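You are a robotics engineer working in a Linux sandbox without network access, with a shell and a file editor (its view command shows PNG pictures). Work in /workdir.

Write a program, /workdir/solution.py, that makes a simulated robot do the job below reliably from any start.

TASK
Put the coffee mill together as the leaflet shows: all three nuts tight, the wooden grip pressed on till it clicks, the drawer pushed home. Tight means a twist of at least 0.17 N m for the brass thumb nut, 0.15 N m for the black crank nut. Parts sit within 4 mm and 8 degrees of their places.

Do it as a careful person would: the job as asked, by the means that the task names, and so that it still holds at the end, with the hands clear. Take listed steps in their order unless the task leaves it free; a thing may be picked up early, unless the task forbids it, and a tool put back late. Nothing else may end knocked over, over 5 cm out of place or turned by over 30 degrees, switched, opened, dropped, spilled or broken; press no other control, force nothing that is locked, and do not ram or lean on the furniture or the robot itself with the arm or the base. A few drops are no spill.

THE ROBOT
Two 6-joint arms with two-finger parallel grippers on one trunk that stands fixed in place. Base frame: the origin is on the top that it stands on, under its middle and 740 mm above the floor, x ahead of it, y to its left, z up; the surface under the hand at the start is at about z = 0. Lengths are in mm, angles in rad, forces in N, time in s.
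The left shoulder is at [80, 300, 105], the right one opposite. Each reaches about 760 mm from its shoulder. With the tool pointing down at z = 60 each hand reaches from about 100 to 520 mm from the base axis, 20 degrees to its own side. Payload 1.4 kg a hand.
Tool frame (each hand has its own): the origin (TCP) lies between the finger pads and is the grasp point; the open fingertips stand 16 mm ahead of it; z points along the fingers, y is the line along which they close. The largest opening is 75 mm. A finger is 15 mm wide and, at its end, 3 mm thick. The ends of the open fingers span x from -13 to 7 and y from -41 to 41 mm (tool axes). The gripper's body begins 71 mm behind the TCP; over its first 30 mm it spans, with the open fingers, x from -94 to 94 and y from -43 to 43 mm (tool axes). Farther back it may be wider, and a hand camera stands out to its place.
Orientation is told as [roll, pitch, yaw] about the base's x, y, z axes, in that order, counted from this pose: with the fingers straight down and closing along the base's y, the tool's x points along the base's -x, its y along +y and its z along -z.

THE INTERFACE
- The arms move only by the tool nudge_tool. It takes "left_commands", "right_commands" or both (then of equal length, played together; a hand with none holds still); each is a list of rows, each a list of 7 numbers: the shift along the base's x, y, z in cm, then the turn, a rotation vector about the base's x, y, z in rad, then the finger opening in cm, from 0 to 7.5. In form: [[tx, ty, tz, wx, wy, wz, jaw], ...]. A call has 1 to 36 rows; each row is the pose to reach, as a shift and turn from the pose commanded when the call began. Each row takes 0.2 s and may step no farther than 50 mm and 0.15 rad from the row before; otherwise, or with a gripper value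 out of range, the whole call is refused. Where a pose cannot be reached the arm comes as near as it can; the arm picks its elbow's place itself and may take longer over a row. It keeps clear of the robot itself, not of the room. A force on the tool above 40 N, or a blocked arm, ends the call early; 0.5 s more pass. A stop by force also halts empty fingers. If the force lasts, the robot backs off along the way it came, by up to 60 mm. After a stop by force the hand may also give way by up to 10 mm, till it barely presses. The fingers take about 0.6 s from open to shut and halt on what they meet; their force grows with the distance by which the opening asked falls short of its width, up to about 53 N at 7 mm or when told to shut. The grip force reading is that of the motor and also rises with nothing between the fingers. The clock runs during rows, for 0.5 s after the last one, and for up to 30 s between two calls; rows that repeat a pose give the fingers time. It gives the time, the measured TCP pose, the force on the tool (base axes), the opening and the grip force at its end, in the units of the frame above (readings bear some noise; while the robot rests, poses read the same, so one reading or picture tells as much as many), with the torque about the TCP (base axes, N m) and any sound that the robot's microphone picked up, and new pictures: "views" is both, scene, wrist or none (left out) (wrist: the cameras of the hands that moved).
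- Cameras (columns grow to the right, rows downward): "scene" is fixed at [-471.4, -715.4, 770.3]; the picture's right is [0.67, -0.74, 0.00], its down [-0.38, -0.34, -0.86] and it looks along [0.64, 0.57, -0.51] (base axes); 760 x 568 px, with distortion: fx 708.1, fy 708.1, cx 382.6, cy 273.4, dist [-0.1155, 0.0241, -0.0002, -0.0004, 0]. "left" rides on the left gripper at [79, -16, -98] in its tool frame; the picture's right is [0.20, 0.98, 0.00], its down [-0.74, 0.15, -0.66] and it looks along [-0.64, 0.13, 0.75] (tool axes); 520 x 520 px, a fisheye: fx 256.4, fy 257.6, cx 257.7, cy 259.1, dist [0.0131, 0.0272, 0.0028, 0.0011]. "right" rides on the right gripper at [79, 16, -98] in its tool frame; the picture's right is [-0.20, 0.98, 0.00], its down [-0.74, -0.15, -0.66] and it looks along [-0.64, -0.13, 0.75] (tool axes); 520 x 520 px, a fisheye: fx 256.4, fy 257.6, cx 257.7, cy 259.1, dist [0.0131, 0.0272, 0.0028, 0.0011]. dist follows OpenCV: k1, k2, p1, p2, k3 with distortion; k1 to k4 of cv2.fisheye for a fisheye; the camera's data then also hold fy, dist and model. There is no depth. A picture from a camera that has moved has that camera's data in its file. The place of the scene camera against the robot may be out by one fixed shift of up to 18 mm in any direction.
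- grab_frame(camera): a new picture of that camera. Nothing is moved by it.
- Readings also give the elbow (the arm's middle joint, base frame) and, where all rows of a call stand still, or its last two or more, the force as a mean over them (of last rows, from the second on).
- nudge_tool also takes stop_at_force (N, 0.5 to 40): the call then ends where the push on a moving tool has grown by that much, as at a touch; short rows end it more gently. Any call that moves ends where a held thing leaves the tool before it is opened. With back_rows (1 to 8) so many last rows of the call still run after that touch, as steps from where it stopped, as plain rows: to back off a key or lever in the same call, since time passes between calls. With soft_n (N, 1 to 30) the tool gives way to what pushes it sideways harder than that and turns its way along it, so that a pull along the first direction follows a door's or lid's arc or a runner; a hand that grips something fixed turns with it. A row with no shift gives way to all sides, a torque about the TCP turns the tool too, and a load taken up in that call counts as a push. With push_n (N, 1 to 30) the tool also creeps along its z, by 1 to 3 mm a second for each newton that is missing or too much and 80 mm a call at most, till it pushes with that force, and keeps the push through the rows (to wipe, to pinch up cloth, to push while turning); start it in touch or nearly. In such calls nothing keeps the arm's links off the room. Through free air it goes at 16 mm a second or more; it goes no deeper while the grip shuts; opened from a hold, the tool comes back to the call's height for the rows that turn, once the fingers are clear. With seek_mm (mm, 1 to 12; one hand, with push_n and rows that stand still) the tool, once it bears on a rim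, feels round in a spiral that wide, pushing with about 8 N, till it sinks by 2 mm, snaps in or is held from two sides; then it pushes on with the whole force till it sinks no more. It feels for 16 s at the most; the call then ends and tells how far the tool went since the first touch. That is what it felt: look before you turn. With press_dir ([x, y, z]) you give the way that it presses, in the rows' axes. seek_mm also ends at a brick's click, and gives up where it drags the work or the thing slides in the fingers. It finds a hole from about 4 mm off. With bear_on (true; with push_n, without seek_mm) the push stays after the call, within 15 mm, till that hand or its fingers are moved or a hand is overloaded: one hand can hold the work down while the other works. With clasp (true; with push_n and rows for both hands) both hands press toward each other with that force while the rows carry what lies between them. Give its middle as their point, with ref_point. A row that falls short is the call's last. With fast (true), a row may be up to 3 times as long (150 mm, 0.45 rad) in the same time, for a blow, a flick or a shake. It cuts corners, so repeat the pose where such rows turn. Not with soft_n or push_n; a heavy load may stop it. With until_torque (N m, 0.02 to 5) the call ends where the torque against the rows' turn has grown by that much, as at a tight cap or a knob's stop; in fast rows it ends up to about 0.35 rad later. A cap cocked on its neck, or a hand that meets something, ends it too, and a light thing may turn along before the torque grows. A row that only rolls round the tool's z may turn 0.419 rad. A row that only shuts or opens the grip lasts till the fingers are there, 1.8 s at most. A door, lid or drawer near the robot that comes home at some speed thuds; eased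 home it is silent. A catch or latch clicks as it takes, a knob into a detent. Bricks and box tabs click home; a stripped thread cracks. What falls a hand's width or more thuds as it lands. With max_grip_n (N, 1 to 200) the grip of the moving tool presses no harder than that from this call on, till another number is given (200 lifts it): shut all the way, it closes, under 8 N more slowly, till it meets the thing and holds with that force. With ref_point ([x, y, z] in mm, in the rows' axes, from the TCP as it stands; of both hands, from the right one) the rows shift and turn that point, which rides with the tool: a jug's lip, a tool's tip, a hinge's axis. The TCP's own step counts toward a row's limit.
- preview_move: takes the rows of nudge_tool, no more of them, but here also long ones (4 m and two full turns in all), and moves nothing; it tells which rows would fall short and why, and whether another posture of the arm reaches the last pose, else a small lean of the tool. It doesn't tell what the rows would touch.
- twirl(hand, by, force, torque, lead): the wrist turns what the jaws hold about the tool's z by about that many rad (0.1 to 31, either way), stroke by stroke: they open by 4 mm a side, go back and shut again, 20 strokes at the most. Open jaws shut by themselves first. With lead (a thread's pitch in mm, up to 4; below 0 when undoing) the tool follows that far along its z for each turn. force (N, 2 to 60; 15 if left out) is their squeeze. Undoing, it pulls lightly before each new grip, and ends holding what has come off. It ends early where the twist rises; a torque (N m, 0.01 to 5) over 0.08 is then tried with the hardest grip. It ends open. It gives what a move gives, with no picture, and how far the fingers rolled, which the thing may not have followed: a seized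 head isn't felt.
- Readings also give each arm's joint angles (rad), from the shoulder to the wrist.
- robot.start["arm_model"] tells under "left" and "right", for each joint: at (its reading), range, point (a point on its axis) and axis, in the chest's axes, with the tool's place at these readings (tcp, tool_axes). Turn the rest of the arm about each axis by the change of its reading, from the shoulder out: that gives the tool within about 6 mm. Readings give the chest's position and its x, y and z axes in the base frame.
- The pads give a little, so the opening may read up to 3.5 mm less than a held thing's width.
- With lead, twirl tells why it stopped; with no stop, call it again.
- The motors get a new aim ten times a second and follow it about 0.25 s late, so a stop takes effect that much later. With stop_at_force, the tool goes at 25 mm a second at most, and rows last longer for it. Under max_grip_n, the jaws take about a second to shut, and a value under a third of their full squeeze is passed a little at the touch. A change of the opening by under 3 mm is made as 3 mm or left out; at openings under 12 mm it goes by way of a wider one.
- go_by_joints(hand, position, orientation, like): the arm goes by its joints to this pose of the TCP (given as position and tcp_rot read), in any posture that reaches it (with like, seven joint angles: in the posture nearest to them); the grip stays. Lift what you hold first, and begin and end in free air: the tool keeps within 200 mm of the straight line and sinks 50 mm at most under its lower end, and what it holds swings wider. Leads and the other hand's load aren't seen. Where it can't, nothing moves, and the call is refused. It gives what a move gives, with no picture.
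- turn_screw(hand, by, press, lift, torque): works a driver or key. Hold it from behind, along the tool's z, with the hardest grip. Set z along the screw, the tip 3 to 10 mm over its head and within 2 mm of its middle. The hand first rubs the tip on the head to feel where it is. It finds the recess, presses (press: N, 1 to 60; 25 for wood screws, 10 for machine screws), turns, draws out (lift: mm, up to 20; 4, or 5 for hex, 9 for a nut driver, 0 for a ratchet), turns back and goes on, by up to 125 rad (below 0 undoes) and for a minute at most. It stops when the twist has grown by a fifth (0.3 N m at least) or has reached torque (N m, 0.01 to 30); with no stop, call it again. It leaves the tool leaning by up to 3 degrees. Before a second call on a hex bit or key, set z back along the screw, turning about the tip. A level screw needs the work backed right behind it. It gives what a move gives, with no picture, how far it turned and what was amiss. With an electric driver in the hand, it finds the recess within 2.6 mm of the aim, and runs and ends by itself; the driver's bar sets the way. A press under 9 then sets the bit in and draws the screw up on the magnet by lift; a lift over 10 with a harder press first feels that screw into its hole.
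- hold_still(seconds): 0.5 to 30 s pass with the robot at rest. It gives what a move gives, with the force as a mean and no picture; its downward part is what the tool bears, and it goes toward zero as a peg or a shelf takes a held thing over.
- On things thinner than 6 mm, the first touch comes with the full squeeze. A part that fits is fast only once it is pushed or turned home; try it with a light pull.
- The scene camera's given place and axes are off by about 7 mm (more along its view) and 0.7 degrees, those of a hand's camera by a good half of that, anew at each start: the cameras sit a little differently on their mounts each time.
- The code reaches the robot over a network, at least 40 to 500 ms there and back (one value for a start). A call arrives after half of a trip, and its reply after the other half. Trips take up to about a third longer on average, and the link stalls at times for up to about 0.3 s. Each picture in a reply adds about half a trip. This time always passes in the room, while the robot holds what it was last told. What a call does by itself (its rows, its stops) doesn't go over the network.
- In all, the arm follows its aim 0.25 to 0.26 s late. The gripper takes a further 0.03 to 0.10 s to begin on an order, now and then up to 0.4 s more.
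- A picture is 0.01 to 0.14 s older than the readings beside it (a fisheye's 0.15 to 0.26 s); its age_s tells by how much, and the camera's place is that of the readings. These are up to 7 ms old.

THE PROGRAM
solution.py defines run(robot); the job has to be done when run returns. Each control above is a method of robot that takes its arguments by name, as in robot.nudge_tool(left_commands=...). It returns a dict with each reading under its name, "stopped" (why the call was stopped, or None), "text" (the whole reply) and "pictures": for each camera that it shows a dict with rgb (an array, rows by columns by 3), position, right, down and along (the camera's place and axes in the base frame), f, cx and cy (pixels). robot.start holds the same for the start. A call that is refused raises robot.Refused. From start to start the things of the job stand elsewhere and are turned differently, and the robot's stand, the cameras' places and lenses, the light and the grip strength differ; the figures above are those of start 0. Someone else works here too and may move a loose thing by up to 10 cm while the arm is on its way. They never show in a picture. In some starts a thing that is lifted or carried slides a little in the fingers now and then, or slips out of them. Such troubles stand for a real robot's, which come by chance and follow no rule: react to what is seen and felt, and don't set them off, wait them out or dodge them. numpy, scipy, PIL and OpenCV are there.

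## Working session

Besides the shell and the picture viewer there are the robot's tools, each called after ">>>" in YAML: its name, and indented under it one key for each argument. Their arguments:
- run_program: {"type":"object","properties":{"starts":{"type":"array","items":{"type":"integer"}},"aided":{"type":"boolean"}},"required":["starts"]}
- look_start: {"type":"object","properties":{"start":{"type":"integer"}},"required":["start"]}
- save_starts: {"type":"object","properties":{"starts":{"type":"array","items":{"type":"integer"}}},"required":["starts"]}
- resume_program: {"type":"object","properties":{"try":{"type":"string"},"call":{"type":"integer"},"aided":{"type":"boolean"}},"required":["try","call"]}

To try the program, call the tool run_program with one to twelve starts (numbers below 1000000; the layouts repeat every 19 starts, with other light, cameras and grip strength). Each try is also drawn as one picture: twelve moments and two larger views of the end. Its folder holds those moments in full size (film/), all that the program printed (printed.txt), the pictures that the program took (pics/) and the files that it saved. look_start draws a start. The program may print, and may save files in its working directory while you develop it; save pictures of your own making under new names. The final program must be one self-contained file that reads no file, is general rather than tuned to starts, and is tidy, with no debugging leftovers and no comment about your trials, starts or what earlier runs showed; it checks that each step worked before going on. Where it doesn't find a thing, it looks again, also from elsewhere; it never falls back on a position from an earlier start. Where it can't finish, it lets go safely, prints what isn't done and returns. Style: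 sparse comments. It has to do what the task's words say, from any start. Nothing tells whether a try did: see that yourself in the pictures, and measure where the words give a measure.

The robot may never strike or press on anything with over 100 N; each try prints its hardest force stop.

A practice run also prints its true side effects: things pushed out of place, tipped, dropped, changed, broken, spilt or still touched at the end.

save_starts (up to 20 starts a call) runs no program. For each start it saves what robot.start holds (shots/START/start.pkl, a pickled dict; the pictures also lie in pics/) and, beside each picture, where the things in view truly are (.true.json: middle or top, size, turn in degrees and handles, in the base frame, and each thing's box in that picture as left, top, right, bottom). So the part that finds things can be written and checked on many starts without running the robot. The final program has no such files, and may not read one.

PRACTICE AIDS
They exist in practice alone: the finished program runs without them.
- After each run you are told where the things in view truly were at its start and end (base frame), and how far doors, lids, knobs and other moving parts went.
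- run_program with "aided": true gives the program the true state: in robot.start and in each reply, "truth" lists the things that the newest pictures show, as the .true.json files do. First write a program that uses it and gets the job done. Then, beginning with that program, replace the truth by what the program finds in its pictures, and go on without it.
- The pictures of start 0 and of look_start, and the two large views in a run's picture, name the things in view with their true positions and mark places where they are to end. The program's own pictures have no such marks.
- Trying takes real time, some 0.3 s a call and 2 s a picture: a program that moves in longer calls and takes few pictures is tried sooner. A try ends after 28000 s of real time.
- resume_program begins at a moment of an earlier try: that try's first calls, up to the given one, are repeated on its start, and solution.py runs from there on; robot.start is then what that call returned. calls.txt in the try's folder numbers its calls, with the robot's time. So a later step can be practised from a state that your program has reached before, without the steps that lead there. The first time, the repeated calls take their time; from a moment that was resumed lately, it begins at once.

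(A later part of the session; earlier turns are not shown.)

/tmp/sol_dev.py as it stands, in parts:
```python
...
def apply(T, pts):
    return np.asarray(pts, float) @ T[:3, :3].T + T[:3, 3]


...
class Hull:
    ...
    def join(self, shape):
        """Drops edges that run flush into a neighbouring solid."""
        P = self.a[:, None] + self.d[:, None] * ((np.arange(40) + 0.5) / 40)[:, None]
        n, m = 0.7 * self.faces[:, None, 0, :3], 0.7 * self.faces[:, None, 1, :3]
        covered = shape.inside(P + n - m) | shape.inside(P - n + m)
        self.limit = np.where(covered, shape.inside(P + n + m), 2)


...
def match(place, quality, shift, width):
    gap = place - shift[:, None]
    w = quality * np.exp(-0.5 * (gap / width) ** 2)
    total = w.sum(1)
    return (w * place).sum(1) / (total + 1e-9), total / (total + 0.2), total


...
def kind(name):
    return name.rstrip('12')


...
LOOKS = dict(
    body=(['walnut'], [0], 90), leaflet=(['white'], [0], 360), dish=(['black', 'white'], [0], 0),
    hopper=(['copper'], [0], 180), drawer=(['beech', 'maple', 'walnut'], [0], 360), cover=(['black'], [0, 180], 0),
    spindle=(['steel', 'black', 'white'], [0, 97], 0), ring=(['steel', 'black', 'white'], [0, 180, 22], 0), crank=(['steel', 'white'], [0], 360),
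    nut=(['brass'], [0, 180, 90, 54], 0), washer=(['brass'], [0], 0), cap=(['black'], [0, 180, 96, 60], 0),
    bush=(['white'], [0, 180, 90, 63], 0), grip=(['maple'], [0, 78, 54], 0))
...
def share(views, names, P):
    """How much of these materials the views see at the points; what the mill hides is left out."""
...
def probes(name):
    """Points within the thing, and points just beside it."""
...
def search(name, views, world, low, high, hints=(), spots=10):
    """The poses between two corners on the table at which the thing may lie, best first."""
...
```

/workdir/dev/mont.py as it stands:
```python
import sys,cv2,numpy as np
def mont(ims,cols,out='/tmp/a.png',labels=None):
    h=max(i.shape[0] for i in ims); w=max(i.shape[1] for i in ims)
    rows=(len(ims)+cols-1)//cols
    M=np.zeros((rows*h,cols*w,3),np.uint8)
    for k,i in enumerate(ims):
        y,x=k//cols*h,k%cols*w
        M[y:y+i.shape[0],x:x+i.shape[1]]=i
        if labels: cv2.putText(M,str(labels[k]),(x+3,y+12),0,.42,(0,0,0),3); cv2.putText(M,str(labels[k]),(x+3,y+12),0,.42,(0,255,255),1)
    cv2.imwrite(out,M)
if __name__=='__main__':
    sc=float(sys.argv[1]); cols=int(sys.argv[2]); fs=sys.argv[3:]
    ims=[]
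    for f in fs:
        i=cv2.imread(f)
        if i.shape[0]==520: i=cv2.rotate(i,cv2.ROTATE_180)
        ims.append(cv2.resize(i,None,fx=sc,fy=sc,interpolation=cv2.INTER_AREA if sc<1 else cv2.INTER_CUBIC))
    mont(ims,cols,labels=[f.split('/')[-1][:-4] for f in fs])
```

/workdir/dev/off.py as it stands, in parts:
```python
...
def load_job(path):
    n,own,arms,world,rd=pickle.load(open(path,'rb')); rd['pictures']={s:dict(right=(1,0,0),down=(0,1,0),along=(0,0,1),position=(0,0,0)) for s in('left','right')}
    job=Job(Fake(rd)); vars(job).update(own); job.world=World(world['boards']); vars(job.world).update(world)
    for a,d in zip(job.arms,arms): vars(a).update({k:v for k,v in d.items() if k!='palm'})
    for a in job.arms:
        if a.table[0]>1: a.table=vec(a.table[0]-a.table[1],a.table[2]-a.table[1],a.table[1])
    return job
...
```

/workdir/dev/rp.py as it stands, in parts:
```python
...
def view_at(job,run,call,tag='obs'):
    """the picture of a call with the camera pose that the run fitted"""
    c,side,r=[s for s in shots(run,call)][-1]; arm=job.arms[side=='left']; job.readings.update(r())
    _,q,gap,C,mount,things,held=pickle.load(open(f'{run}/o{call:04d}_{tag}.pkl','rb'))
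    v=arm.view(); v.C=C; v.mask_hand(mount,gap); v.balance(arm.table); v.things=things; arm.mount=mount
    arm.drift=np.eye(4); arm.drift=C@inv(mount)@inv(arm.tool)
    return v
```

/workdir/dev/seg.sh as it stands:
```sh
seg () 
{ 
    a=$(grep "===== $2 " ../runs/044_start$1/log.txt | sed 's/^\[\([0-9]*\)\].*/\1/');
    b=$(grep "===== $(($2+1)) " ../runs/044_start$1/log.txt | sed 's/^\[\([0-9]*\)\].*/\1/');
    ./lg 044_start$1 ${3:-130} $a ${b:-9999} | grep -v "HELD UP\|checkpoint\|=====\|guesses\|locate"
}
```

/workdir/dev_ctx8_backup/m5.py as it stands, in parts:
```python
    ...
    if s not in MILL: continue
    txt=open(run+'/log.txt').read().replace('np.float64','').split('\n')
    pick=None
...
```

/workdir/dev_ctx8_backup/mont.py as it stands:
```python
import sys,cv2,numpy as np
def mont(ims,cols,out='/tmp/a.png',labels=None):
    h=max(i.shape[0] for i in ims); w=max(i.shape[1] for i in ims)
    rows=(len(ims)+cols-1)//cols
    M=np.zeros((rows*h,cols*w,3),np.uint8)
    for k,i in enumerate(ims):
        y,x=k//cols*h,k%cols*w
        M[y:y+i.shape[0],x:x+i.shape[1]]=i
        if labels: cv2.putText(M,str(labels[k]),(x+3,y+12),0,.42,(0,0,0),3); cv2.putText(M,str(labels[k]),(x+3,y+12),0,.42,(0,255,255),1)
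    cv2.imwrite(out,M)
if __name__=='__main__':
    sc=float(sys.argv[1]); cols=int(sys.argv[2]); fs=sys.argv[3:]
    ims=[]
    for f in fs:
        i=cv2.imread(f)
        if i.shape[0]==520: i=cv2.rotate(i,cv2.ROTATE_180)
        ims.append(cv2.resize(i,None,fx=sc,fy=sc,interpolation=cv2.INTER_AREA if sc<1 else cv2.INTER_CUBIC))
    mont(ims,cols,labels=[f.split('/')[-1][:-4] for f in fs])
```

```bash
cd /workdir/dev; source seg.sh; seg 145 10 150 | grep -v "sink\|turn [0-9]" | head -60
```

```text
[425] check washer 0.39 [ 0.42 -0.06 -1.18] 1.88 [([273 173 164] [162 166] 14 4)]
[426] plan cap left 5.40 31.21 30 [-2.17 0. 18.66]
[429] TROUBLE the crank nut is no longer where it was seen
[434] plan cap left 5.40 29.28 30 [-2.17 0. 18.66]
[439] gripped cap 26.20 28 [ 2.75 -1.31 -0.11][-0.5 -0.2 0.2]
[439] in hand [ 2.26 -0.01 -1.82][ 0. 0.2 -0. ] 0.25
[441] at mill 0.64
[442] watch right [ 22.43 -212.57 -1.18] [ 0.89 0.22 -0.39]
[442] cross [0.51 0.54] [-0.12 0. 0.14][-0.1 -0.1 0.3] 0.18
[443] at [ 0.13 0.89 12.85] 0.15 [1.90 -0.40 1.80] [([272 175 191] [178 203] -45 1)]
[444] peck 7.80 [0. 0.] [-2.56 0.82 7.08] None
[447] cross [0.43 0.5 ] [ 0.19 -0.1 -0.25][0.1 0. 0.2] -0.33
[447] at [-2.72 -0.02 7.38] 1.22 [1.50 1.20 4.40] [([269 174 185] [172 198] -46 2)]
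[448] peck 7.80 [1.36 0.01] [-1.45 1.51 7.5 ] None
[450] cross [0.38 0.53] [-0.12 0.01 0.17][ 0.2 -0.1 -0.1] 0.21
[450] at [-1.47 0.7 7.47] 0.40 [1.30 -1.30 2.50] [([270 175 185] [173 197] -45 1)]
[451] peck 7.80 [1.36 0.01] [-1.17 0.83 7.07] None
[454] cross [0.43 0.51] [ 0.09 -0.11 -0.15][ 0.1 -0.3 0.1] -0.19
[454] at [-0.82 1.16 7.42] 1.73 [-1.10 0.10 5.20] [([271 175 185] [172 197] -44 2)]
[455] peck 7.80 [1.96 0.01] [-1.35 1. 7.47] None
[457] cross [0.42 0.53] [-0.04 0. 0.11][ 0. 0.1 -0. ] 0.11
[457] at [-0.79 1.04 7.35] 0.31 [-1.80 1.40 8.70] [([271 175 185] [173 197] -45 1)]
[458] peck 7.80 [0.84 0.49] [-1.69 0.04 7.46] None
[460] cross [0.41 0.55] [ 0.05 -0.08 -0.07][ 0.1 -0.1 0.2] -0.10
[460] at [-1.76 -0.44 7.42] 0.42 [0.30 -0.60 5.30] [([270 174 185] [173 197] -45 1)]
[461] peck 7.80 [ 1.43 -0.8 ] [-1.13 0.57 7.32] None
[463] cross [0.4 0.54] [-0.23 -0.03 0.22][ 0. -0.4 0.3] 0.31
[463] at [-0.56 -0.59 6.54] 0.52 [0.80 0.30 0.80] [([271 174 184] [172 196] -45 1)]
[464] peck 7.80 [1.93 0.75] [-0.85 1.58 7.34] None
[466] cross [0.45 0.49] [-0.04 0.02 -0. ][ 0.1 -0.1 -0.1] 0.03
[466] at [-0.08 2.48 7.32] 0.72 [0 -0.10 6.40] [([272 177 185] [173 197] -44 1)]
[467] peck 7.80 [ 0.34 -0.17] [-3.06 0.64 7.22] None
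[470] cross [0.45 0.5 ] [ 0.17 -0.04 -0.14][ 0.2 0.4 -0.1] -0.22
[470] at [-2.99 0.46 7.33] 1.73 [0.20 0.60 6.60] [([269 175 185] [172 197] -44 2)]
[471] peck 7.80 [ 3.32 -0.93] [ 0.49 -0.36 6.09] None
[474] cross [0.45 0.53] [-0.18 -0. 0.17][ 0. -0.4 -0. ] 0.25
[474] at [-0.06 -0.02 5.53] 0.73 [0.80 -0.10 3.70] [([271 174 183] [171 195] -44 1)]
[476] first stroke 1.80 None [-0.47 0.7 6.58] [-2.30 0.40 1.90]
[479] check cap 0.61 [-1.35 0.13 0.45] 2.04 [([270 174 183] [170 195] -148 1)]
[480] turn crank 55.39
[482] at mill 0.54
[487] turn crank -4.33
[488] at mill 0.56
[493] turn crank 1.28
[494] at mill 0.61
[497] fork 17.30
[499] at mill 0.51
[500] tighten cap left 2.09 35 4.83
[592] true [([270 173 177] [164 189] -89 2) ([262 132 164] [149 179] -102 2)]
[597] true [([271 173 177] [165 189] -125 1) ([259 133 164] [149 179] -107 1)]
[602] check cap 0.62 [ 0.07 -0.95 -1.34] 1.55 [([271 173 177] [165 189] -132 1)]
```

```bash
cd /workdir/dev; source seg.sh; seg 150 11 150 | grep -v "sink\|turn [0-9]" | head -64
```

```text
[613] shift grip 78.05 -> right [ 240. -144.43 8. ] -110 8.61 33.43 31.95 78.05
[619] gripped grip 26.70 28.80 [ 0.78 -0.28 -0.63][-0.3 0.1 -0.1]
[619] in hand [ 0.37 0.15 -0.43][-0.2 -0.1 -0.3] -0.36
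[623] put down grip [-0.56 0.26 0.01][-0.1 0.1 -0.1] 78.15
[627] plan grip right 4.23 39.03 40.14 [-4.27 0. 30.86]
[633] gripped grip 26.70 28.80 [ 0.85 -0.91 0.11][-0.1 -0.5 0. ]
[633] in hand [-2.42 0.45 -1.46][-0.5 -0.5 0.8] -0.44
[635] at mill 0.64
[636] watch left [-175.3 124.26 -0.14] [ 0.55 0.79 -0.28]
[636] cross [0.37 0.64] [-0.83 -0.25 1.1 ][ 0.1 -0.3 -0.1] 1.40
[637] at [ 4.78 2.59 24.27] 3.58 [-0.80 0.60 0.70] [([208 -10 203] [183 223] 98 6)]
[638] peck 17 [0. 0.] [ 0.64 2. 17.56] None
[639] at [ 1.86 2.17 17.71] 2.19 [1.70 2 2.60] [([205 -11 196] [177 216] 95 4)]
[640] peck 17 [-0.93 -1.08] [-1.39 1.24 17.01] None
[641] at [-1.24 1.53 16.8 ] 1.62 [1.50 1 2.50] [([203 -12 196] [176 215] 95 4)]
[642] peck 17 [-0.93 -1.08] [-0.72 0.68 16.97] None
[644] cross [0.31 0.64] [ 0.78 0.26 -1.39][-0.2 -0.4 0.2] -1.61
[644] at [-6.13 1.82 18.93] 2.77 [1.40 1.50 1.80] [([203 -12 196] [176 215] 95 5)]
[645] peck 17 [ 2.73 -1.99] [ 2.45 -0.82 18.24] None
[646] at [ 3.73 -0.96 20.61] 3.28 [0.30 1 5.10] [([211 -14 196] [176 215] 99 5)]
[647] peck 17 [ 0.04 -1.04] [ 0.71 1.47 19.46] None
[648] at [ 4.89 0.05 18.54] 4.16 [-1.20 -2.30 6.40] [([209 -13 195] [176 214] 98 3)]
[649] peck 17 [-2.07 -2.12] [-1.44 -0.15 16.87] None
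[651] cross [0.24 0.61] [ 0.52 0.08 -0.59][ 0.1 0.7 -0.2] -0.78
[651] at [-5.07 1.23 15.45] 2.19 [1.60 1.60 2.10] [([203 -13 192] [173 210] 95 1)]
[652] push on 17 [ 0.43 -2.32] [ 1.42 -0.66 14.79] None
[653] at [ 0.25 -0.85 13.73] 3.26 [-0.60 1.30 1.80] [([208 -14 191] [172 210] 98 2)]
[654] peck 17 [-0.59 -2.51] [-0.48 0.08 15.88] None
[656] at [ 0.04 0.16 15.94] 3.26 [1.20 -1.40 5.30] [([209 -14 193] [174 212] 97 2)]
[657] peck 17 [ 1.4 -2.94] [ 1.7 -1.48 16.15] None
[660] cross [0.32 0.64] [ 0.3 0.05 -0.29][ 0.1 0.2 -0.2] -0.41
[660] at [-4.09 1.31 15.83] 2.69 [1 1.80 2.20] [([210 -14 192] [173 211] 98 2)]
[661] peck 17 [ 2.17 -1.28] [ 4.08 2.05 18.21] None
[662] at [ 7.64 1.35 18.86] 3.66 [-0.50 -0.10 5.10] [([218 -12 195] [176 214] 102 2)]
[663] peck 17 [-2.11 -3.72] [-1.47 -1.13 15.97] None
[669] at [-1.78 3.29 4.33] 4.90 [1.60 1.60 2] [([210 -11 184] [165 203] 99 4)]
[670] peck 17 [ 0.48 -1.99] [ 1.17 0.51 17.72] None
[672] cross [0.57 0.63] [ 0.25 -0.01 -0.14][-0. 0.7 0.1] -0.26
[672] at [-0.88 0.75 20.24] 0.47 [0.50 1.10 1.30] [([214 -13 197] [179 215] 100 0)]
[673] peck 17 [-1.24 -1.89] [-0.95 -0.6 16.7 ] None
[674] at [ 0.17 -0.52 16.38] 3 [0.90 2.90 1.50] [([212 -14 193] [175 212] 102 2)]
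[675] peck 17 [ 0.95 -4.04] [ 2.63 -2.31 16.45] None
[677] at [ 0.1 -0.49 15.52] 3.12 [0.90 0.50 1.10] [([215 -15 193] [174 212] 99 3)]
[678] push on 17 [ 0.23 -2.5 ] [ 2.62 -0.55 14.34] None
[680] cross [0.31 0.63] [ 0.13 0.05 -0.04][-0.2 0.4 0.2] -0.11
[680] at [ 1.64 0.34 14.61] 1.90 [-1.40 -1.30 -2.30] [([217 -15 192] [173 210] 101 2)]
[681] peck 17 [-1.43 -3.46] [-1.1 -0.62 16.08] None
[686] at [0.39 1.78 3.69] 4.44 [1.60 1.30 1.80] [([216 -12 184] [165 204] 102 4)]
[688] check grip 0.69 [-0.44 -1.35 -0.48] 0.27 [([214 -15 179] [160 197] 102 1)]
[690] at mill 0.58
[693] press 6 [-0.37 0.19 -1.57][ 0.3 0.3 -0. ] [-1 1.80 1.10] 27
[694] press 11 [ 0.54 -0.09 -3.15][0.4 0.4 0.1] [-0.80 0.30 9.40] 27
[695] press 15 [ 0.18 0.84 -4.16][1.1 0.7 0.1] [0.30 0.10 12.40] 27
[696] press 18 [ 0.17 0.42 -5.74][0.8 0.4 0.1] [0.30 -2 19.50] snap 27
[699] check grip 0.69 [-0. -0.24 -0.05] 0.93 [([216 -15 177] [159 196] 103 1)]
```

```bash
cd /workdir/dev; source seg.sh; seg 146 10 170 | grep -v "sink\|turn [0-9]" | head -16; echo; seg 148 11 170 | head -14; echo;  seg 151 11 190 | head -14; echo; seg 148 13 190 | grep -v " back \| at \[" | head -30
```

```text
[461] check washer 0.48 [-0.27 0.5 -1.4 ] 0.26 [([317 124 164] [161 167] -56 5)]
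[463] shift cap 95.98 -> right [195. -63.44 0. ] -50 5.60 45.98 43 7
[467] gripped cap 26.20 28 [ 1.29 -0.12 -1.67][-0.1 -0.1 -0.1]
[467] in hand [-0.35 -1.22 0.46][2.3 0.8 2.1] 0.21
[471] put down cap [-1.75 -0.16 16.78][ 0.4 1.9 -0.7] 5.24
[471] TROUBLE something lies where the crank nut was to be put down
[474] put down cap [0.62 0.41 1.05][-0.1 -0.5 0. ] 60.66
[480] plan cap left 7.13 12.67 50 [-5.06 0. 21.72]
[485] gripped cap 26 28 [ 0.65 -1.08 -0.76][-0.4 -0.1 -0.2]
[485] in hand [ 2.69 -0.22 -1.47][ 0.6 0.7 -0.2] -0.07
[487] at mill 0.61
[488] watch right [ -4.25 -213.43 -1.18] [ 0.98 0.18 -0.08]
[488] cross [0.58 0.54] [-2.01 0.52 2.73][-0.1 -1.3 0.2] 3.43
[489] at [ 1.7 -1.56 13.12] 0.82 [-0.50 0.30 1.20] [([320 122 191] [178 203] 11 1)]
[490] peck 7.80 [0. 0.] [-0.42 0.23 5.56] None
[493] cross [0.5 0.57] [ 0.7 -0.23 -1.31][ 0.2 -0.4 -0.3] -1.50

[593] plan grip right 2.71 40.35 39.13 [-2.52 0. 27.11]
[597] gripped grip 27 28.80 [ 1.43 -0.31 0.38][-0. -0.3 -0.4]
[597] in hand [ 2.92 -0.03 0.49][-0.4 0.7 -0.8] -1.08
[599] at mill 0.10
[599] TROUBLE the mill is no longer where it was seen
[603] put down grip [-1.57 -2.87 -0.36][-0.5 0.3 -0.1] 0.40
[611] plan grip left 1.75 29.92 30.75 [-2.17 0. 27.36]
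[615] gripped grip 26.60 28.80 [ 1.83 -0.94 0.17][ 0.1 -0.5 -0.2]
[615] in hand [ 3.11 -0.01 -0.89][-0.1 1. -0.3] 0.51
[617] at mill 0.59
[618] watch right [ -21.2 -214.87 2.92] [ 0.84 -0.36 -0.41]
[618] cross [0.52 0.57] [-1.23 0.36 1.79][0.2 0.6 0.3] 2.20
[619] at [ 0.11 -0.28 22.22] 2.27 [2.60 -2 2.70] [([337 101 200] [181 218] -64 2)]
[620] peck 17 [0. 0.] [-0.47 -0.88 15.67] None

[686] shift grip 74.50 -> right [ 195. -160.56 0. ] -65 6.60 9.50 51 14
[691] gripped grip 27 28.80 [ 0.41 0.06 -1.34][ 0.2 -0.2 0.1]
[691] in hand [ 0.96 -0.47 -4.2 ][ 0.3 -4.9 0.9] 0
[694] TROUBLE the right hand was stopped: stop5: the force on the tool changed by as much as was asked; the commanded pose now lies on the row's line, as far along as the tool got
[697] put down grip [-0.02 1.33 2.28][ 0.1 -0.1 -0.2] 81.53
[704] plan grip right 6.13 28.52 50.58 [ 5.16 0. 30.29]
[708] gripped grip 27 28.80 [ 1.32 -0.39 -0.62][-0.1 0. -0.5]
[708] in hand [ 0.55 0.03 -0.02][-0.1 0.6 0. ] -0.54
[710] at mill 0.65
[711] watch left [-105.46 133.85 44.84] [-0.19 0.11 -0.98]
[712] peck 17 [0. 0.] [-1.83 1.64 15.35] None
[713] sink 15.35 11.99 None
[714] sink 11.99 7.30 None
[715] at [1.16 1.27 9.3 ] 1.99 [0 -0.60 0.70] [([243 61 187] [168 205] -65 2)]

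[644] turn crank -1.64
[644] make room 14 -42 [-9.3 1.35 0. ][ 0. 0. -6.3]
[644] push right 34.38 -0.28 14
[645] at mill 0.48
[647] pushed 6 [16.45 -0.32 0.33][ 1.7 -4.4 -0.2] [0 -2.60 0.40] stop9: the force on the tool changed by as much as was asked; the commanded pose now lies on the row's line, as far along as 
[648] pushed 8 [-1.66 -0.65 -0.82][-0.4 0.3 0.6] [8.20 -8.90 -1.50] None
[655] shift drawer 1.37 -> left [165. 99.89 0. ] 0 2.98 1.37 0 0
[658] TROUBLE the fingers met something on their way to the drawer
[662] shift drawer 1.41 -> left [165. 99.89 0. ] 0 2.98 1.41 0 0
[666] gripped drawer 11.20 9.60 [ 1.32 -0.89 -1.34][-0.1 -0.5 -0.2]
[666] in hand [-0.72 0.02 -1.09][-0. -0.1 0.3] 0.88
[670] put down drawer [-0.47 1.48 -1.03][-0. 0.5 0. ] 0.61
[674] plan drawer right 2.41 30.09 30 [-3.48 -2.3 43.73]
[681] gripped drawer 11 9.60 [0.19 1.04 1.74][ 0. -0.2 -0.3]
[681] in hand [4.43 0.12 1.98][-0.3 0.5 -0.3] -1.21
[683] at mill 0.60
[684] watch left [-251.83 50.3 66.66] [ 0.02 0.87 -0.48]
[684] cross [0. 0.66] [ 0.1 -0.07 -0.08][0. 0.1 0. ] -0.12
[688] cross [0. 0.66] [ 0.07 -0.05 0.17][-0. 0.2 0. ] 0.10
[694] cross [0. 0.65] [ 0.09 -0.06 -0.04][0. 0.1 0. ] -0.08
[703] drawer 7.61 [ 1.45 -4. 45.41] [([414 2 35] [6 63] 77 5) ([342 17 49] [0 97] 77 0)]
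[703] push right 45.21 -0.22 22.71
[704] at mill 0.41
[706] pushed 3.50 [-13.57 1.78 -2.02][0.3 4.3 0. ] [5.30 1.10 0.70] None
[709] drawer 6.23 [ 0.11 -1.27 8.63] [([377 9 35] [12 58] 76 0) ([342 17 49] [0 97] 77 0)]
[709] push right 45.21 -0.39 8.63
[710] at mill 0.48
[712] pushed 4.50 [-5.04 0.72 -0.76][0.5 1.6 0.4] [9.20 -1.50 1.10] None
[715] drawer 3.23 [-1.7 2.6 -0.79] [([365 11 35] [12 58] 77 0) ([342 17 49] [0 97] 77 0)]
```

```bash
cd /workdir/dev; source seg.sh; seg 133 2 170 | head -50; grep -h "at mill" -B1 ../runs/044*/log.txt | grep " obs " | sed 's/  */ /g' | awk '{print $NF}' | sort | awk -F: '{a[$1]=a[$1]" "$2} END{for(k in a) print k, a[k]}'
```

```text
[37] check ring 0.61 [-0.68 -0.39 -0.12] 0.70 [([284 27 92] [84 100] -91 0)]
[39] plan spindle left 1.64 19.36 20 [-1.81 0. 71.6 ]
[43] gripped spindle 9 9.80 [ 0.97 0.21 -0.34][-0.1 -0. 0. ]
[43] in hand [ 1.4 -0.48 -0.2 ][0.5 0.1 0.4] 0.24
[45] at mill 0.63
[46] watch right [-120.31 -179.25 0.37] [ 0.5 -0.51 -0.7 ]
[46] cross [0.45 0.42] [-1.34 0.4 2.73][-0.1 -0.7 0.2] 3.07
[48] at [-0.66 23.77 24.35] 5.68 [-1.20 2.30 -3.50] [([282 46 144] [87 201] -157 10)]
[49] at [-1.24 24.25 27.63] 5.65 [-1.20 3.80 -3.80] [([281 47 147] [90 205] -157 10)]
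[51] at [-2.09 19.27 23.61] 5.22 [-1.30 1.80 -2.60] [([281 42 144] [87 201] -158 11)]
[52] at [-3.45 21.19 26.2 ] 5.36 [-2.40 2.50 -3.60] [([278 45 146] [89 203] -158 12)]
[53] at [-8.16 21.34 18.4 ] 5.24 [0.10 3.20 8.50] [([274 45 139] [81 196] -157 14)]
[54] peck 9 [0. 0.] [ 2.72 -1.53 9.78] None
[56] cross [0.21 0.21] [-2.94 -0.31 -1.4 ][ 0. -0.3 0. ] 0.03
[56] at [ 3.44 -8.15 10.22] 0.96 [0.60 -0.80 4.50] [([277 34 135] [81 189] -155 36)]
[57] peck 9 [-1.12 2.5 ] [-3.22 4.55 4.14] None
[58] sink 4.14 2.30 None
[59] sink 2.30 1.37 None
[60] at [-3.21 0.55 0.8 ] 0.83 [2.90 -2.80 5.20] [([271 43 127] [75 180] -154 41)]
[63] check spindle 0.27 [-0.54 -0.33 -4.98] 4.48 [([271 37 106] [77 136] -148 74)]
[65] check spindle 0.14 [ 0.73 -0.34 2.68] 4.19 [([271 37 106] [77 136] -148 74)]
[67] check spindle 0.11 [ 0.22 -0.13 -0.39] 2.06 [([271 37 106] [77 136] -148 74)]
[67] TROUBLE the spindle does not sit in its place
[71] TROUBLE the spindle lies where it cannot be taken
[74] shift spindle 84.13 -> left [150. -45.2 0. ] None 15.63 25.78 25.78 84.13
[78] gripped spindle 9 58.02 [2.65 7.77 0.48][ 2.3 -1.2 -1.8]
[78] in hand [ 4.66 -7.34 5. ][-1.5 -3.2 -8.7] -7.36
[82] put down spindle [-0.1 0.26 0.74][0.3 0.5 0.1] 80.32
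[117] TROUBLE the spindle was not found
[152] TROUBLE the spindle was not found
[186] TROUBLE the spindle was not found
[222] TROUBLE the spindle was not found
was  24 43 46 47 50 51 73 85
hop  51 54 55 55 55 57 58 59 59
cap  50 50 53 55 58 59
nut  22 29 38 45 47 50 53 54 55 55 59 60 60 61 64 64
cra  26 46 47 48 55 59
rin  45 47 59 61 64 67 69 69 71 75
gri  58 62 68 69 70 74 76 78
bus  62 67 67 67 71 72 76
dra  61 65 65 67 68 71
cov  57 60 61 61 61 64
spi  34 35 36 36 37 39 40 42 44 47
bod  31 33 35 35 38 39 40 41 41 41 41 42 44 46 47 47 49 49 51 51 53 53 53 53 54 54 54 54 55 55 56 56 57 57 58 58 58 58 59 59 59 60 60 60 60 60 61 61 61 61 61 62 63 63 64 65 65 66 68 83
```

```bash
cd /workdir/dev; cat > t52.py <<'EOF'
import re,glob,collections
S=collections.defaultdict(list)
for d in sorted(glob.glob('../runs/04[34]*/')):
    L=open(d+'log.txt').read().split('\n'); last=None
    for l in L:
        m=re.search(r'\] obs .*mill \[[^\]]*\] (\w+) \[',l)
        if m:
            t=l.split()[-1]
            last=(m.group(1).rstrip('12'),int(t.split(':')[1]) if t.startswith(m.group(1)[:3]) else -1)
        if re.match(r'\[\d+\]\s+at \[',l) and last: S[last[0]].append((last[1],d[8:11]+'_'+d[-4:-1],l.split(']')[0][1:]))
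for k,v in S.items():
    v.sort(); print(k,len(v),'median',v[len(v)//2][0],' '.join('%d(%s:%s)'%x for x in v[:14]))
EOF
python t52.py; grep -h "check washer" ../runs/04[34]*/log.txt | sed 's/np.float64//g; s/  */ /g' | cut -c1-120
```

```text
ring 19 median 65 44(044_147:32) 47(044_147:35) 54(044_150:31) 57(044_134:34) 58(044_148:31) 59(044_133:34) 59(044_150:34) 60(044_144:35) 60(044_148:35) 65(044_134:31) 65(044_149:31) 65(044_149:34) 66(044_144:32) 67(044_145:34)
spindle 26 median 41 19(044_133:56) 21(044_133:60) 27(044_133:53) 29(044_133:52) 30(044_133:51) 32(044_133:49) 34(044_133:48) 34(044_150:55) 35(044_148:53) 35(044_150:50) 37(044_144:52) 37(044_149:53) 40(044_150:48) 41(044_145:51)
hopper 49 median 52 48(044_149:101) 49(044_149:69) 49(044_149:92) 50(044_149:76) 50(044_149:80) 50(044_149:99) 50(044_150:83) 51(044_146:69) 51(044_146:81) 51(044_146:97) 51(044_149:107) 51(044_149:73) 51(044_149:78) 51(044_149:83)
nut 59 median 47 18(044_147:262) 21(044_147:288) 23(044_147:282) 23(044_147:285) 23(044_147:318) 23(044_147:327) 24(044_147:259) 24(044_147:294) 24(044_147:297) 24(044_147:315) 24(044_147:321) 25(044_147:291) 25(044_147:301) 25(044_147:336)
bush 77 median 75 62(044_144:321) 63(044_144:324) 67(044_145:327) 67(044_151:344) 68(044_146:324) 69(044_144:318) 69(044_151:364) 70(044_144:312) 70(044_145:349) 70(044_148:343) 70(044_151:397) 71(044_144:310) 71(044_144:316) 71(044_144:334)
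cover 14 median 64 55(044_146:351) 57(044_148:370) 60(044_144:350) 60(044_148:365) 62(044_145:377) 63(044_145:379) 63(044_145:381) 64(044_144:353) 64(044_146:348) 64(044_151:418) 65(044_145:387) 67(044_150:356) 67(044_150:359) 67(044_151:414)
crank 15 median 50 9(044_146:373) 13(044_146:369) 41(044_144:369) 44(044_144:373) 46(044_145:409) 46(044_148:387) 49(044_148:391) 50(044_151:432) 50(044_151:436) 52(044_150:380) 52(044_151:440) 54(044_150:372) 55(044_145:405) 56(044_150:376)
washer 56 median 50 16(044_150:398) 16(044_150:400) 16(044_150:403) 26(044_150:405) 38(044_148:407) 40(044_146:449) 40(044_146:455) 40(044_148:414) 42(044_146:452) 42(044_151:451) 42(044_151:459) 42(044_151:464) 42(044_151:468) 45(044_146:458)
cap 21 median 54 48(044_145:454) 49(044_145:466) 49(044_145:470) 50(044_145:447) 51(044_150:421) 51(044_150:425) 52(044_145:457) 53(044_145:443) 53(044_145:474) 53(044_151:540) 54(044_145:450) 55(044_145:460) 55(044_145:463) 56(044_144:400)
grip 27 median 66 58(044_145:621) 59(044_150:669) 61(044_150:680) 62(044_145:618) 63(044_150:672) 63(044_150:674) 63(044_150:677) 64(044_148:623) 64(044_150:648) 64(044_150:651) 65(044_148:619) 65(044_151:715) 66(044_145:625) 66(044_146:629)
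drawer 74 median 65 48(044_150:736) 54(044_146:695) 55(044_145:714) 55(044_146:693) 55(044_151:753) 55(044_151:754) 56(044_150:735) 57(044_144:615) 57(044_145:712) 57(044_148:698) 58(044_151:752) 59(044_146:694) 59(044_150:734) 60(044_145:713)
[388] check washer 0.54 [ 0.01 0.46 -1.34] 2.06 [([300.00 65.00 164.00] [161.00 167.00] -63.00 5)]
[425] check washer 0.39 [ 0.42 -0.06 -1.18] 1.88 [([273.00 173.00 164.00] [162.00 166.00] 14.00 4)]
[461] check washer 0.48 [-0.27 0.5 -1.4 ] 0.26 [([317.00 124.00 164.00] [161.00 167.00] -56.00 5)]
[420] check washer 0.57 [-1.79 0.58 -0.73] 5.04 [([349.00 16.00 164.00] [161.00 166.00] 7.00 4)]
[408] check washer 0.20 [-1.31 -0.41 -0.56] 0.93 [([256.00 28.00 86.00] [84.00 87.00] 4.00 0)]
[410] check washer 0.31 [-1.36 -1.07 -1.5 ] 1.92 [([256.00 28.00 86.00] [84.00 87.00] 4.00 0)]
[524] check washer 0.63 [ 0.89 -1.96 0.49] 0.70 [([280.00 135.00 164.00] [161.00 166.00] -174.00 5)]
```

```bash
cd /workdir/dev; cat rp.py; cat t51.py; cat dev.py | head -80
```

```text
"""replays of a run folder's pictures"""
from off import *
import re,ast
def shots(run,upto=10**9):
    """[(call, side, readings)] for every wrist picture; call 0 is the start"""
    files=sorted(f for f in glob.glob(run+'/pics/*.json') if 'true' not in f and 'scene' not in f); files.sort(key=lambda f:int(os.path.basename(f).split('_')[0]))
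    calls=[(int(l.split()[0]),l.split()[2],float(re.search(r'\] ([\d.]+) (None|stopped|[a-z])',l.split("'views'")[1])[1])) for l in open(run+'/trace.txt') if "'views': 'wrist'" in l]
    calls=[(0,'left',75.),(0,'right',75.)]+calls
    Q={m[0]:m[4] for m in pickle.load(open(run+'/moves.pkl','rb'))}; mount={}; out=[]
    for (c,side,gap),f in zip(calls,files):
        assert side in f,(c,side,f)
        if c in Q and side not in mount: mount[side]=inv(forward(side,Q[c]))@camera_pose(json.load(open(f)))
    for (c,side,gap),f in zip(calls,files):
        if c>upto: break
        out.append((c,side,Lazy(f,side,gap,mount[side])))
    return out
class Lazy:
    def __init__(s,*a): s.a=a
    def __call__(s):
        f,side,gap,mount=s.a; d=json.load(open(f)); d['rgb']=cv2.imread(f[:-5]+'.png')[...,::-1]; T=camera_pose(d)@inv(mount)
        U,_,V=np.linalg.svd(T[:3,:3]); R=U@V
        return {'pictures':{side:d},side+'_position':T[:3,3],side+'_tcp_rot':Rotation.from_matrix(R@DOWN).as_euler('xyz'),side+'_finger_gap':gap}
def start_job(run,upto=23):
    S=shots(run,upto); a,b=S[0][2](),S[1][2](); start={**a,**b,'pictures':{**a['pictures'],**b['pictures']}}
    job=Job(Fake(start)); job.views=[]
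    def sweep(arm):
        out=[]
        for c,side,r in S:
            if side==arm.side and c<=22: job.readings.update(r()); out.append(arm.view())
        job.views+=out; return out
    job.sweep=sweep; job.sweeps=1; job.face_drawer=lambda v:0
    return job
def view_at(job,run,call,tag='obs'):
    """the picture of a call with the camera pose that the run fitted"""
    c,side,r=[s for s in shots(run,call)][-1]; arm=job.arms[side=='left']; job.readings.update(r())
    _,q,gap,C,mount,things,held=pickle.load(open(f'{run}/o{call:04d}_{tag}.pkl','rb'))
    v=arm.view(); v.C=C; v.mask_hand(mount,gap); v.balance(arm.table); v.things=things; arm.mount=mount
    arm.drift=np.eye(4); arm.drift=C@inv(mount)@inv(arm.tool)
    return v
"""errors of the offsets against truth for variants of observe"""
from rp import *
import re
res={}
def tr(l):
    return [np.array(list(map(float,m))) for m in re.findall(r'\(\[([-\d.]+) ([-\d.]+) [-\d.]+\] \[([-\d.]+) [-\d.]+\] [-\d.]+ ([-\d.]+)\)',re.sub(r' +',' ',l))]
src=open('view.py').read()
variants={'plain':None,'focus110':'/ (1 + (np.linalg.norm(line.uv - (260, 200), axis=1) / 110) ** 2)','near':'/ (1 + (90 / line.far) ** 2)','both':'* 1.5 / (1 + (np.linalg.norm(line.uv - (260, 200), axis=1) / 110) ** 2) / (1 + (90 / line.far) ** 2)'}
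fits={}
for n,t in variants.items():
    g=dict(globals()); exec(src[src.index('def fit('):].replace('1.0, 0.4))','1.0, 0.4) %s)'%(t or '')),g); fits[n]=g['fit']
for run in sorted(glob.glob('../runs/04[24]_start*')):
  if not os.path.exists(run+'/moves.pkl'): continue
  L=open(run+'/log.txt').read().splitlines(); num=lambda l:int(l[1:l.index(']')]) if l[:1]=='[' else -1
  try: S={c:(side,rd) for c,side,rd in shots(run)}
  except Exception: continue
  marks=[(num(l),int(l.split()[2])) for l in L if '=====' in l]+[(10**6,99)]
  for (a,k),(b,_) in zip(marks,marks[1:]):
    if k not in (4,5,6,9,10): continue
    seg=[l for l in L if a<num(l)<=b]
    if any('TROUBLE' in l for l in seg): continue
    ats=[l for l in seg if '   at [' in l][:1]; chk=[l for l in seg if '] check' in l]
    for l in ats:
        call=num(l)
        while call>num(l)-3 and not (os.path.exists(f'{run}/o{call:04d}_obs.pkl') and pickle.load(open(f'{run}/o{call:04d}_obs.pkl','rb'))[-1]): call-=1
        if not chk or not tr(l) or not tr(chk[-1]) or call==num(l)-3: continue
        side,q,gap,C,mount,things,held=pickle.load(open(f'{run}/o{call:04d}_obs.pkl','rb'))
        now=max(tr(l),key=lambda t:t[2]); fin=min(tr(chk[-1]),key=lambda t:np.hypot(*(t-now)[:2])); true=np.r_[(now-fin)[:2],now[2]-SEATS[kind(held)].height]
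        logged=np.array(list(map(float,re.search(r'at \[([^\]]*)\]',l)[1].split())))
        res.setdefault((kind(held),'logged'),[]).append(logged-true); T=C@inv(mount); held in ('cap','washer') and print(run[-3:],held,'true',true,'err',logged-true,'along crank',(logged-true)@things['crank'][:3,:2],'along hand',(logged-true)@unit(T[:3,2]*[1,1,0]),(logged-true)@T[:3,1], 'crank', change(things['body'],things['crank'])[:2])
        for n in variants:
            job=load_job(glob.glob(run+'/state_*step%d.pkl'%k)[0]); w=job.world; sys.modules['off'].fit=fits[n]
            arm=job.arms[side=='left']; job.readings.update(S[call][1]()); arm.fresh=True; arm.mount=mount
            w.put_mill(things['body']); w.things.pop(held,None)
            if 'crank' in things: w.mark_fitted('crank',things['crank'])
            arm.drift=np.eye(4); arm.held=held; arm.anchor=arm.grasp=inv(things[held])@C@inv(mount); arm.drift=C@inv(mount)@inv(arm.tool)
            o0=job.offset(arm); s=job.observe(arm,False).score
            res.setdefault((kind(held),n),[]).append(job.offset(arm)-o0+logged-true)
for key in sorted(res):
    E=np.array(res[key]); print(key,len(E),'rms xy %.2f max %.2f | z mean %.2f sd %.2f'%(np.sqrt((E[:,:2]**2).sum(1).mean()),np.hypot(*E[:,:2].T).max(),E[:,2].mean(),E[:,2].std()))
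import pickle, base64, time, traceback, zlib
np.set_printoptions(precision=2, suppress=True, linewidth=200)
_calls = [0]; _shown = [0]; _log = open('log.txt', 'w'); _truth = {}
def _fmt(a):
    if isinstance(a, list): return '[' + ' '.join(map(_fmt, a)) + ']'
    if isinstance(a, (float, np.floating)): return '%.2f' % a
    if isinstance(a, tuple): return '(' + ' '.join(map(_fmt, a)) + ')'
    if isinstance(a, np.ndarray) and a.shape == (6,) and a.dtype == float and np.abs(a[3:]).max() < 3.2: return '%s%s' % (a[:3], np.degrees(a[3:]).round(1))
    return str(a)
def note(*a):
    print('[%d]' % _calls[0], *map(_fmt, a), file=_log, flush=True)
_USUAL = {'stopped', 'pictures', 'truth', 'text', 'clock', 'chest position', 'chest axes'} | {a + '_' + b for a in ('left', 'right') for b in ('position', 'tcp_rot', 'contact_force', 'torque', 'finger_gap', 'gripper_force', 'joint angles', 'elbow')}
class Spy:
    def __init__(s, robot): s.robot, s.start, s.Refused = robot, robot.start, robot.Refused; s.f = open('trace.txt', 'w')
    def __getattr__(s, name):
        def call(**kw):
            _calls[0] += 1
            r = getattr(s.robot, name)(**kw)
            side = kw.get('hand') or ('left' if 'left_commands' in kw else 'right')
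            rows = kw.get(side + '_commands')
            print(_calls[0], name, side, rows and (len(rows), np.round(rows[-1], 2).tolist()), {k: v for k, v in kw.items() if 'commands' not in k},
                  *(r.get(side + '_' + k) for k in ('position', 'contact_force', 'torque', 'finger_gap')), r.get('stopped'),
                  {k: v for k, v in r.items() if k not in _USUAL and 'mean' not in k and 'joints allow' not in k}, file=s.f, flush=True)
            s.last = r
            return r
        return call
def show(view, things, tag, centre=None, half=None, size=480):
    Ts = [(SHAPES[kind(n)], inv(view.C) @ T) for n, T in things.items()]
    name = list(things)[-1]
    if centre is None: centre, half = middle(name, things[name]), SHAPES[kind(name)].radius + 22
    c = view.pixels(centre); k = -size / 2 / (half * view.lens.f[0] / np.linalg.norm(centre - view.C[:3, 3]))
    A = np.array([[k, 0, size / 2 - k * c[0]], [0, k, size / 2 - k * c[1]]])
    im = cv2.warpAffine(view.rgb[..., ::-1].astype(np.uint8), A, (size, size), flags=cv2.INTER_CUBIC)
    for s, T in Ts:
        l = view.outline(s, T, Ts)
        for (u, v), kd in zip(l.uv @ A[:, :2].T + A[:, 2], l.kind):
            if 0 <= u < size - 1 and 0 <= v < size - 1: im[int(v):int(v) + 2, int(u):int(u) + 2] = (255, 0, 255) if kd == 2 else (255, 255, 0)
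    cv2.imwrite('o%04d_%s_%s.png' % (_calls[0], tag, name), im)
    pickle.dump((view.arm.side, view.q, view.gap, view.C, view.arm.mount, things, view.arm.held), open('o%04d_%s.pkl' % (_calls[0], tag), 'wb'))
def _strip(d, *no): return {k: v for k, v in d.items() if k not in no}
def checkpoint(job, tag):
    state = (_calls[0], _strip(vars(job), 'robot', 'readings', 'arms', 'world'), [_strip(vars(a), 'robot', 'readings', 'reply', 'seen', 'neighbours') for a in job.arms], job.world and vars(job.world), _strip(job.readings, 'pictures'))
    open('state_%04d_%s.pkl' % (_calls[0], tag), 'wb').write(pickle.dumps(state)); note('---- checkpoint', tag); pickle.dump(_moves, open('moves.pkl', 'wb'))
_job = []; _troubles = []; _moves = []
def resumed(job):
    _job.append(job)
    job.robot = Spy(job.robot)
    for a in job.arms: a.robot = job.robot
    if STATE:
        _calls[0], own, arms, world, _ = pickle.loads(zlib.decompress(base64.b64decode(STATE)))
        vars(job).update(own); job.world = World(world['boards']); vars(job.world).update(world)
        for a, d in zip(job.arms, arms): vars(a).update(_strip(d, 'palm', 'reply')); a.table = a.table if a.table[0] < 1 else vec(a.table[0] - a.table[1], a.table[2] - a.table[1], a.table[1])
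    return job
_run = run
def run(robot):
    try: _run(robot); print(_calls[0], 'calls;', _troubles); checkpoint(_job[0], 'end')
    except Exception:
        note(traceback.format_exc()); checkpoint(_job[0], 'crash'); print(''.join(traceback.format_exc().splitlines(True)[-6:]))
def truth(job, word):
    return [(t['centre'], t['foot_top_z'], t['yaw'], t['tilt'], {k: v for k, v in t.items() if k not in ('name', 'centre', 'foot_top_z', 'yaw', 'tilt', 'size', 'box')}) for t in job.robot.last.get('truth', []) if word in t['name']]

TRUE = dict(ring='ring burr', spindle='burr spindle', hopper='copper hopper', nut='thumb', bush='bush', cover='cover', crank='mill crank', washer='washer', cap='black crank', grip='grip', drawer='drawer')
```

```bash
cd /workdir/dev; source seg.sh; OBS=1 ./lg 044_start146 200 358 378 | grep -v "guesses\|locate" | cut -c1-30,60-200; d=$(ls -d ../runs/044_start146*/); ls $d | grep "^o03[67].*png"; python mont.py 0.8 4 $(ls $d/o036[2-9]*.png $d/o037[0-4]*.png | head -8)
```

```text
[360] gripped crank 19.30 20 [ ]
[360] obs [ 0.11 2.17 -1.33][-6 -0.02] (crank [ 0.36 0.3 -0.29][-1.5 -0. -1.6]) hop:42 nut:47 bod:64 cra:29 boa:79
[360] in hand [ 3.33 -0.49 1.4
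[362] slipped 0.27 0.27 [0.27].5]
[362] obs [-0.95 -0.91 2.68][-5 0. ] crank [ 0.12 -0.42 -0.01][-0.5 0.1 0.3] 0.11 hop:8 nut:13 nut:6 cov:15 bod:30 cra:26
[362] at mill 0.30
[364] watch left [-213.15 13.9
[364] restart 0.27 [0.26 0.23 
[364] obs [ 3.74 -2.08 5.93][-0.] (crank [ 0.31 1.24 -4.44][0.5 0.1 0.7]) spi:35 hop:49 nut:49 nut:35 cov:54 bod:51 cra:22
[364] cross [0.34 0.14] [5.5 0
[365] peck 22 [0. 0.] [-0.06 1
[366] sink 21.03 18.34 None
[367] sink 18.34 15.15 None
[368] sink 15.15 8.83 None
[369] obs [-0.72 -0.28 -5.46][4 0. ] crank [0.7 0.15 0.45][-1. 0.2 0.9] 0.22 spi:17 hop:48 nut:40 nut:47 cov:40 bod:51 cra:13
[369] at [-2.56 1.42 -0.05] 1. 175] [160 190] -71 2)]
[371] swung -14.48
[373] obs [-0.25 0.42 -2.34][ 5 -0.01] crank [-0.08 -0.19 0.22][0.9 0.3 0.1] 0.31 spi:9 hop:32 nut:2 nut:43 cov:44 bod:50 cra:9
[373] at [ 4.92 1.39 -10.23] 2 119 163] [147 180] -171 2)]
[375] obs [-0.13 0.04 -4.67][-9 -0. ] (crank [-0.08 -0.97 -1.65][-9.7 0.2 1.2]) spi:23 hop:44 nut:48 nut:48 cov:53 cra:28 bod:64
[375] check crank 0.28 [-0.08 162] [143 180] -170 4)]
[377] obs [-0.19 0.38 -0.26][- 0.01] (crank [-0.82 -0.46 -0.75][-2.2 -4.7 3.5]) spi:28 hop:50 nut:50 nut:44 cov:49 cra:40 bod:54 boa:75 boa:82
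[377] check crank 0.41 [-0.33 162] [143 180] -170 4)]
[377] ===== 9 washer
[377] ---- checkpoint step9
o0360_obs_crank.png
o0362_obs_crank.png
o0364_obs_crank.png
o0369_obs_crank.png
o0373_obs_crank.png
o0375_obs_crank.png
o0377_obs_crank.png
o0379_locate_washer.png
o0379_obs_crank.png
```

View /tmp/a.png

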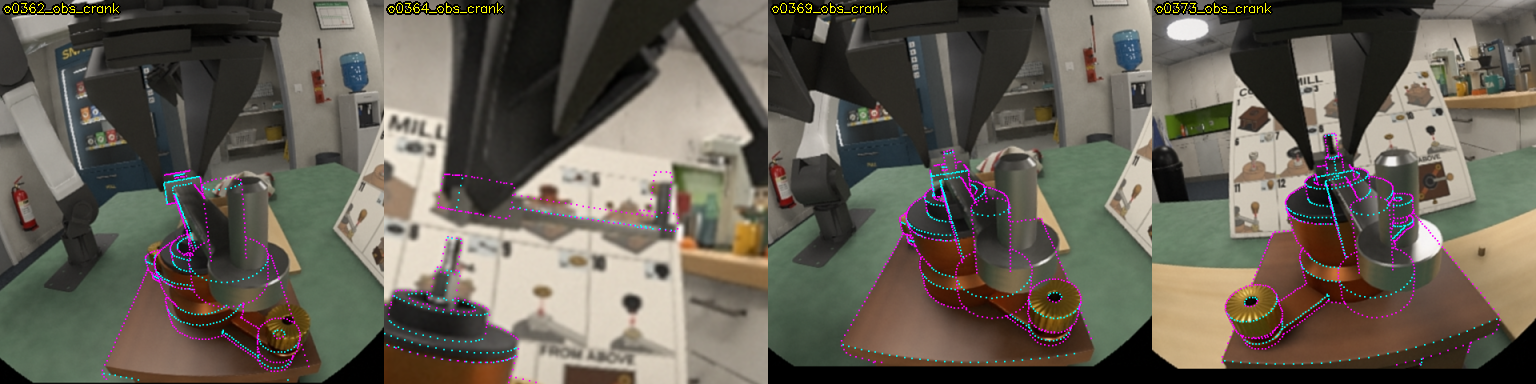

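```bash
cd /workdir/dev; cat > t53.py <<'EOF'
from rp import *
import collections
R=collections.defaultdict(list)
for run in sorted(glob.glob('../runs/044_start*')):
    L=open(run+'/log.txt').read().splitlines()
    job=load_job(glob.glob(run+'/state_*step1.pkl')[0])
    for l in L:
        m=re.match(r'\[(\d+)\] check (\w+) ([\d.]+)',l)
        if not m: continue
        c,name=int(m[1]),m[2]
        try: v=view_at(job,run,c)
        except Exception as e: continue
        if name not in v.things: continue
        k=kind(name); T=v.things[name]
        R[k].append((round(float(share([v],LOOKS[k][0],apply(T,probes(k)[0])).mean()),2),float(m[3]),run[-3:],c))
for k,v in R.items(): v.sort(); print(k,len(v),v[:7],'median',v[len(v)//2][0])
EOF
./py t53.py 2>&1 | tail -14; cat off.py | head -30
```

```text
ring 11 [(0.74, 0.58, '149', 37), (0.79, 0.65, '145', 37), (0.8, 0.55, '147', 39), (0.8, 0.62, '134', 37), (0.84, 0.49, '147', 37), (0.84, 0.61, '146', 38), (0.84, 0.64, '151', 37)] median 0.84
spindle 12 [(0.28, 0.14, '133', 65), (0.48, 0.11, '133', 67), (0.74, 0.48, '149', 56), (0.79, 0.47, '145', 53), (0.79, 0.49, '134', 53), (0.82, 0.36, '147', 56), (0.82, 0.43, '144', 54)] median 0.82
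hopper 9 [(0.69, 0.53, '151', 84), (0.7, 0.54, '148', 77), (0.72, 0.55, '144', 79), (0.74, 0.54, '145', 77), (0.75, 0.52, '146', 100), (0.75, 0.52, '147', 81), (0.75, 0.55, '134', 79)] median 0.75
nut 32 [(0.17, 0.11, '147', 268), (0.18, 0.2, '147', 270), (0.28, 0.14, '147', 266), (0.34, 0.53, '148', 199), (0.56, 0.51, '146', 120), (0.56, 0.52, '151', 218), (0.57, 0.52, '150', 105)] median 0.75
bush 6 [(0.73, 0.9, '144', 337), (0.77, 0.81, '145', 364), (0.8, 0.81, '148', 353), (0.8, 0.83, '150', 345), (0.83, 0.75, '151', 403), (0.83, 0.77, '146', 337)] median 0.8
cover 6 [(0.86, 0.62, '150', 361), (0.87, 0.55, '151', 420), (0.9, 0.59, '145', 390), (0.91, 0.5, '146', 353), (0.92, 0.59, '144', 355), (0.93, 0.6, '148', 373)] median 0.91
crank 8 [(0.47, 0.46, '144', 375), (0.51, 0.27, '150', 382), (0.53, 0.28, '146', 375), (0.67, 0.41, '146', 377), (0.69, 0.55, '151', 442), (0.7, 0.35, '148', 393), (0.7, 0.42, '150', 384)] median 0.69
washer 7 [(0.0, 0.2, '150', 408), (0.0, 0.31, '150', 410), (0.7, 0.39, '145', 425), (0.71, 0.57, '148', 420), (0.72, 0.48, '146', 461), (0.76, 0.54, '144', 388), (0.97, 0.63, '151', 524)] median 0.71
cap 13 [(0.88, 0.58, '151', 679), (0.91, 0.46, '144', 523), (0.91, 0.64, '150', 604), (0.94, 0.44, '148', 587), (0.94, 0.55, '150', 606), (0.94, 0.61, '145', 479), (0.95, 0.56, '150', 430)] median 0.95
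grip 12 [(0.06, 0.7, '146', 636), (0.08, 0.68, '151', 718), (0.18, 0.64, '148', 625), (0.24, 0.64, '148', 636), (0.32, 0.64, '144', 554), (0.35, 0.57, '146', 647), (0.36, 0.69, '150', 699)] median 0.36
import json,pickle,glob,sys,os,time
D=os.path.dirname(os.path.abspath(__file__))
MODULES=[m for m in open(D+'/modules.txt').read().split() if os.path.exists(f'{D}/{m}.py')]
for _m in MODULES: exec(compile(open(f"{D}/{_m}.py").read().replace("#D self.rgb","self.rgb").replace("#D note(","note(" if os.environ.get("NOTE") else "#D note("),f'{D}/{_m}.py','exec'))
from mont import mont
np.set_printoptions(precision=2,suppress=True,linewidth=170)
cv2.setNumThreads(1)
LOGS={int(f.split('start')[1].split('/')[0])%19:f for f in glob.glob(D+'/../runs/00[789]_start*/log.pkl')}
KIND={'coffee mill body':'body','ring burr':'ring','burr spindle':'spindle','copper hopper':'hopper','spindle bush':'bush','hopper cover':'cover','mill crank':'crank','brass washer':'washer','grounds drawer':'drawer','brass thumb nut':'nut','black crank nut':'cap','wooden crank grip':'grip','burr board':'burr board','crank board':'crank board','coffee mill leaflet':'leaflet','small ball dish':'dish'}
class Fake:
    Refused=ValueError
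    def __init__(s,start): s.start=start
def truths(replies):
    out={}
    for r in replies:
        for t in r.get('truth',[]):
            if t['name'] in KIND and not any(np.hypot(*(np.array(u['centre'])-t['centre'])[:2])<8 for u in out.get(KIND[t['name']],[])): out.setdefault(KIND[t['name']],[]).append(t)
    return out
def draw(view,objs,centre=None,half=None,size=520,gamma=1):
    C=view.C; Ts=[(s,inv(C)@T) for s,T in objs]
    if centre is None: c=vec(view.rgb.shape[1]/2,view.rgb.shape[0]/2); hp=c[0]
    else:
        c=view.lens.project(apply(inv(C),centre)); hp=half*view.lens.f[0]/np.linalg.norm(centre-C[:3,3])
    k=-size/2/hp
    A=np.array([[k,0,size/2-k*c[0]],[0,k,size/2-k*c[1]]])
    im=cv2.warpAffine((255*np.clip(view.rgb[...,::-1]/255,0,1)**gamma).astype(np.uint8),A,(size,size),flags=cv2.INTER_CUBIC)
    w=2 if abs(k)>2.5 else 1
    for s,T in Ts:
        l=view.outline(s,T,Ts)
        for (u,v),kd in zip(l.uv@A[:,:2].T+A[:,2],l.kind):
```

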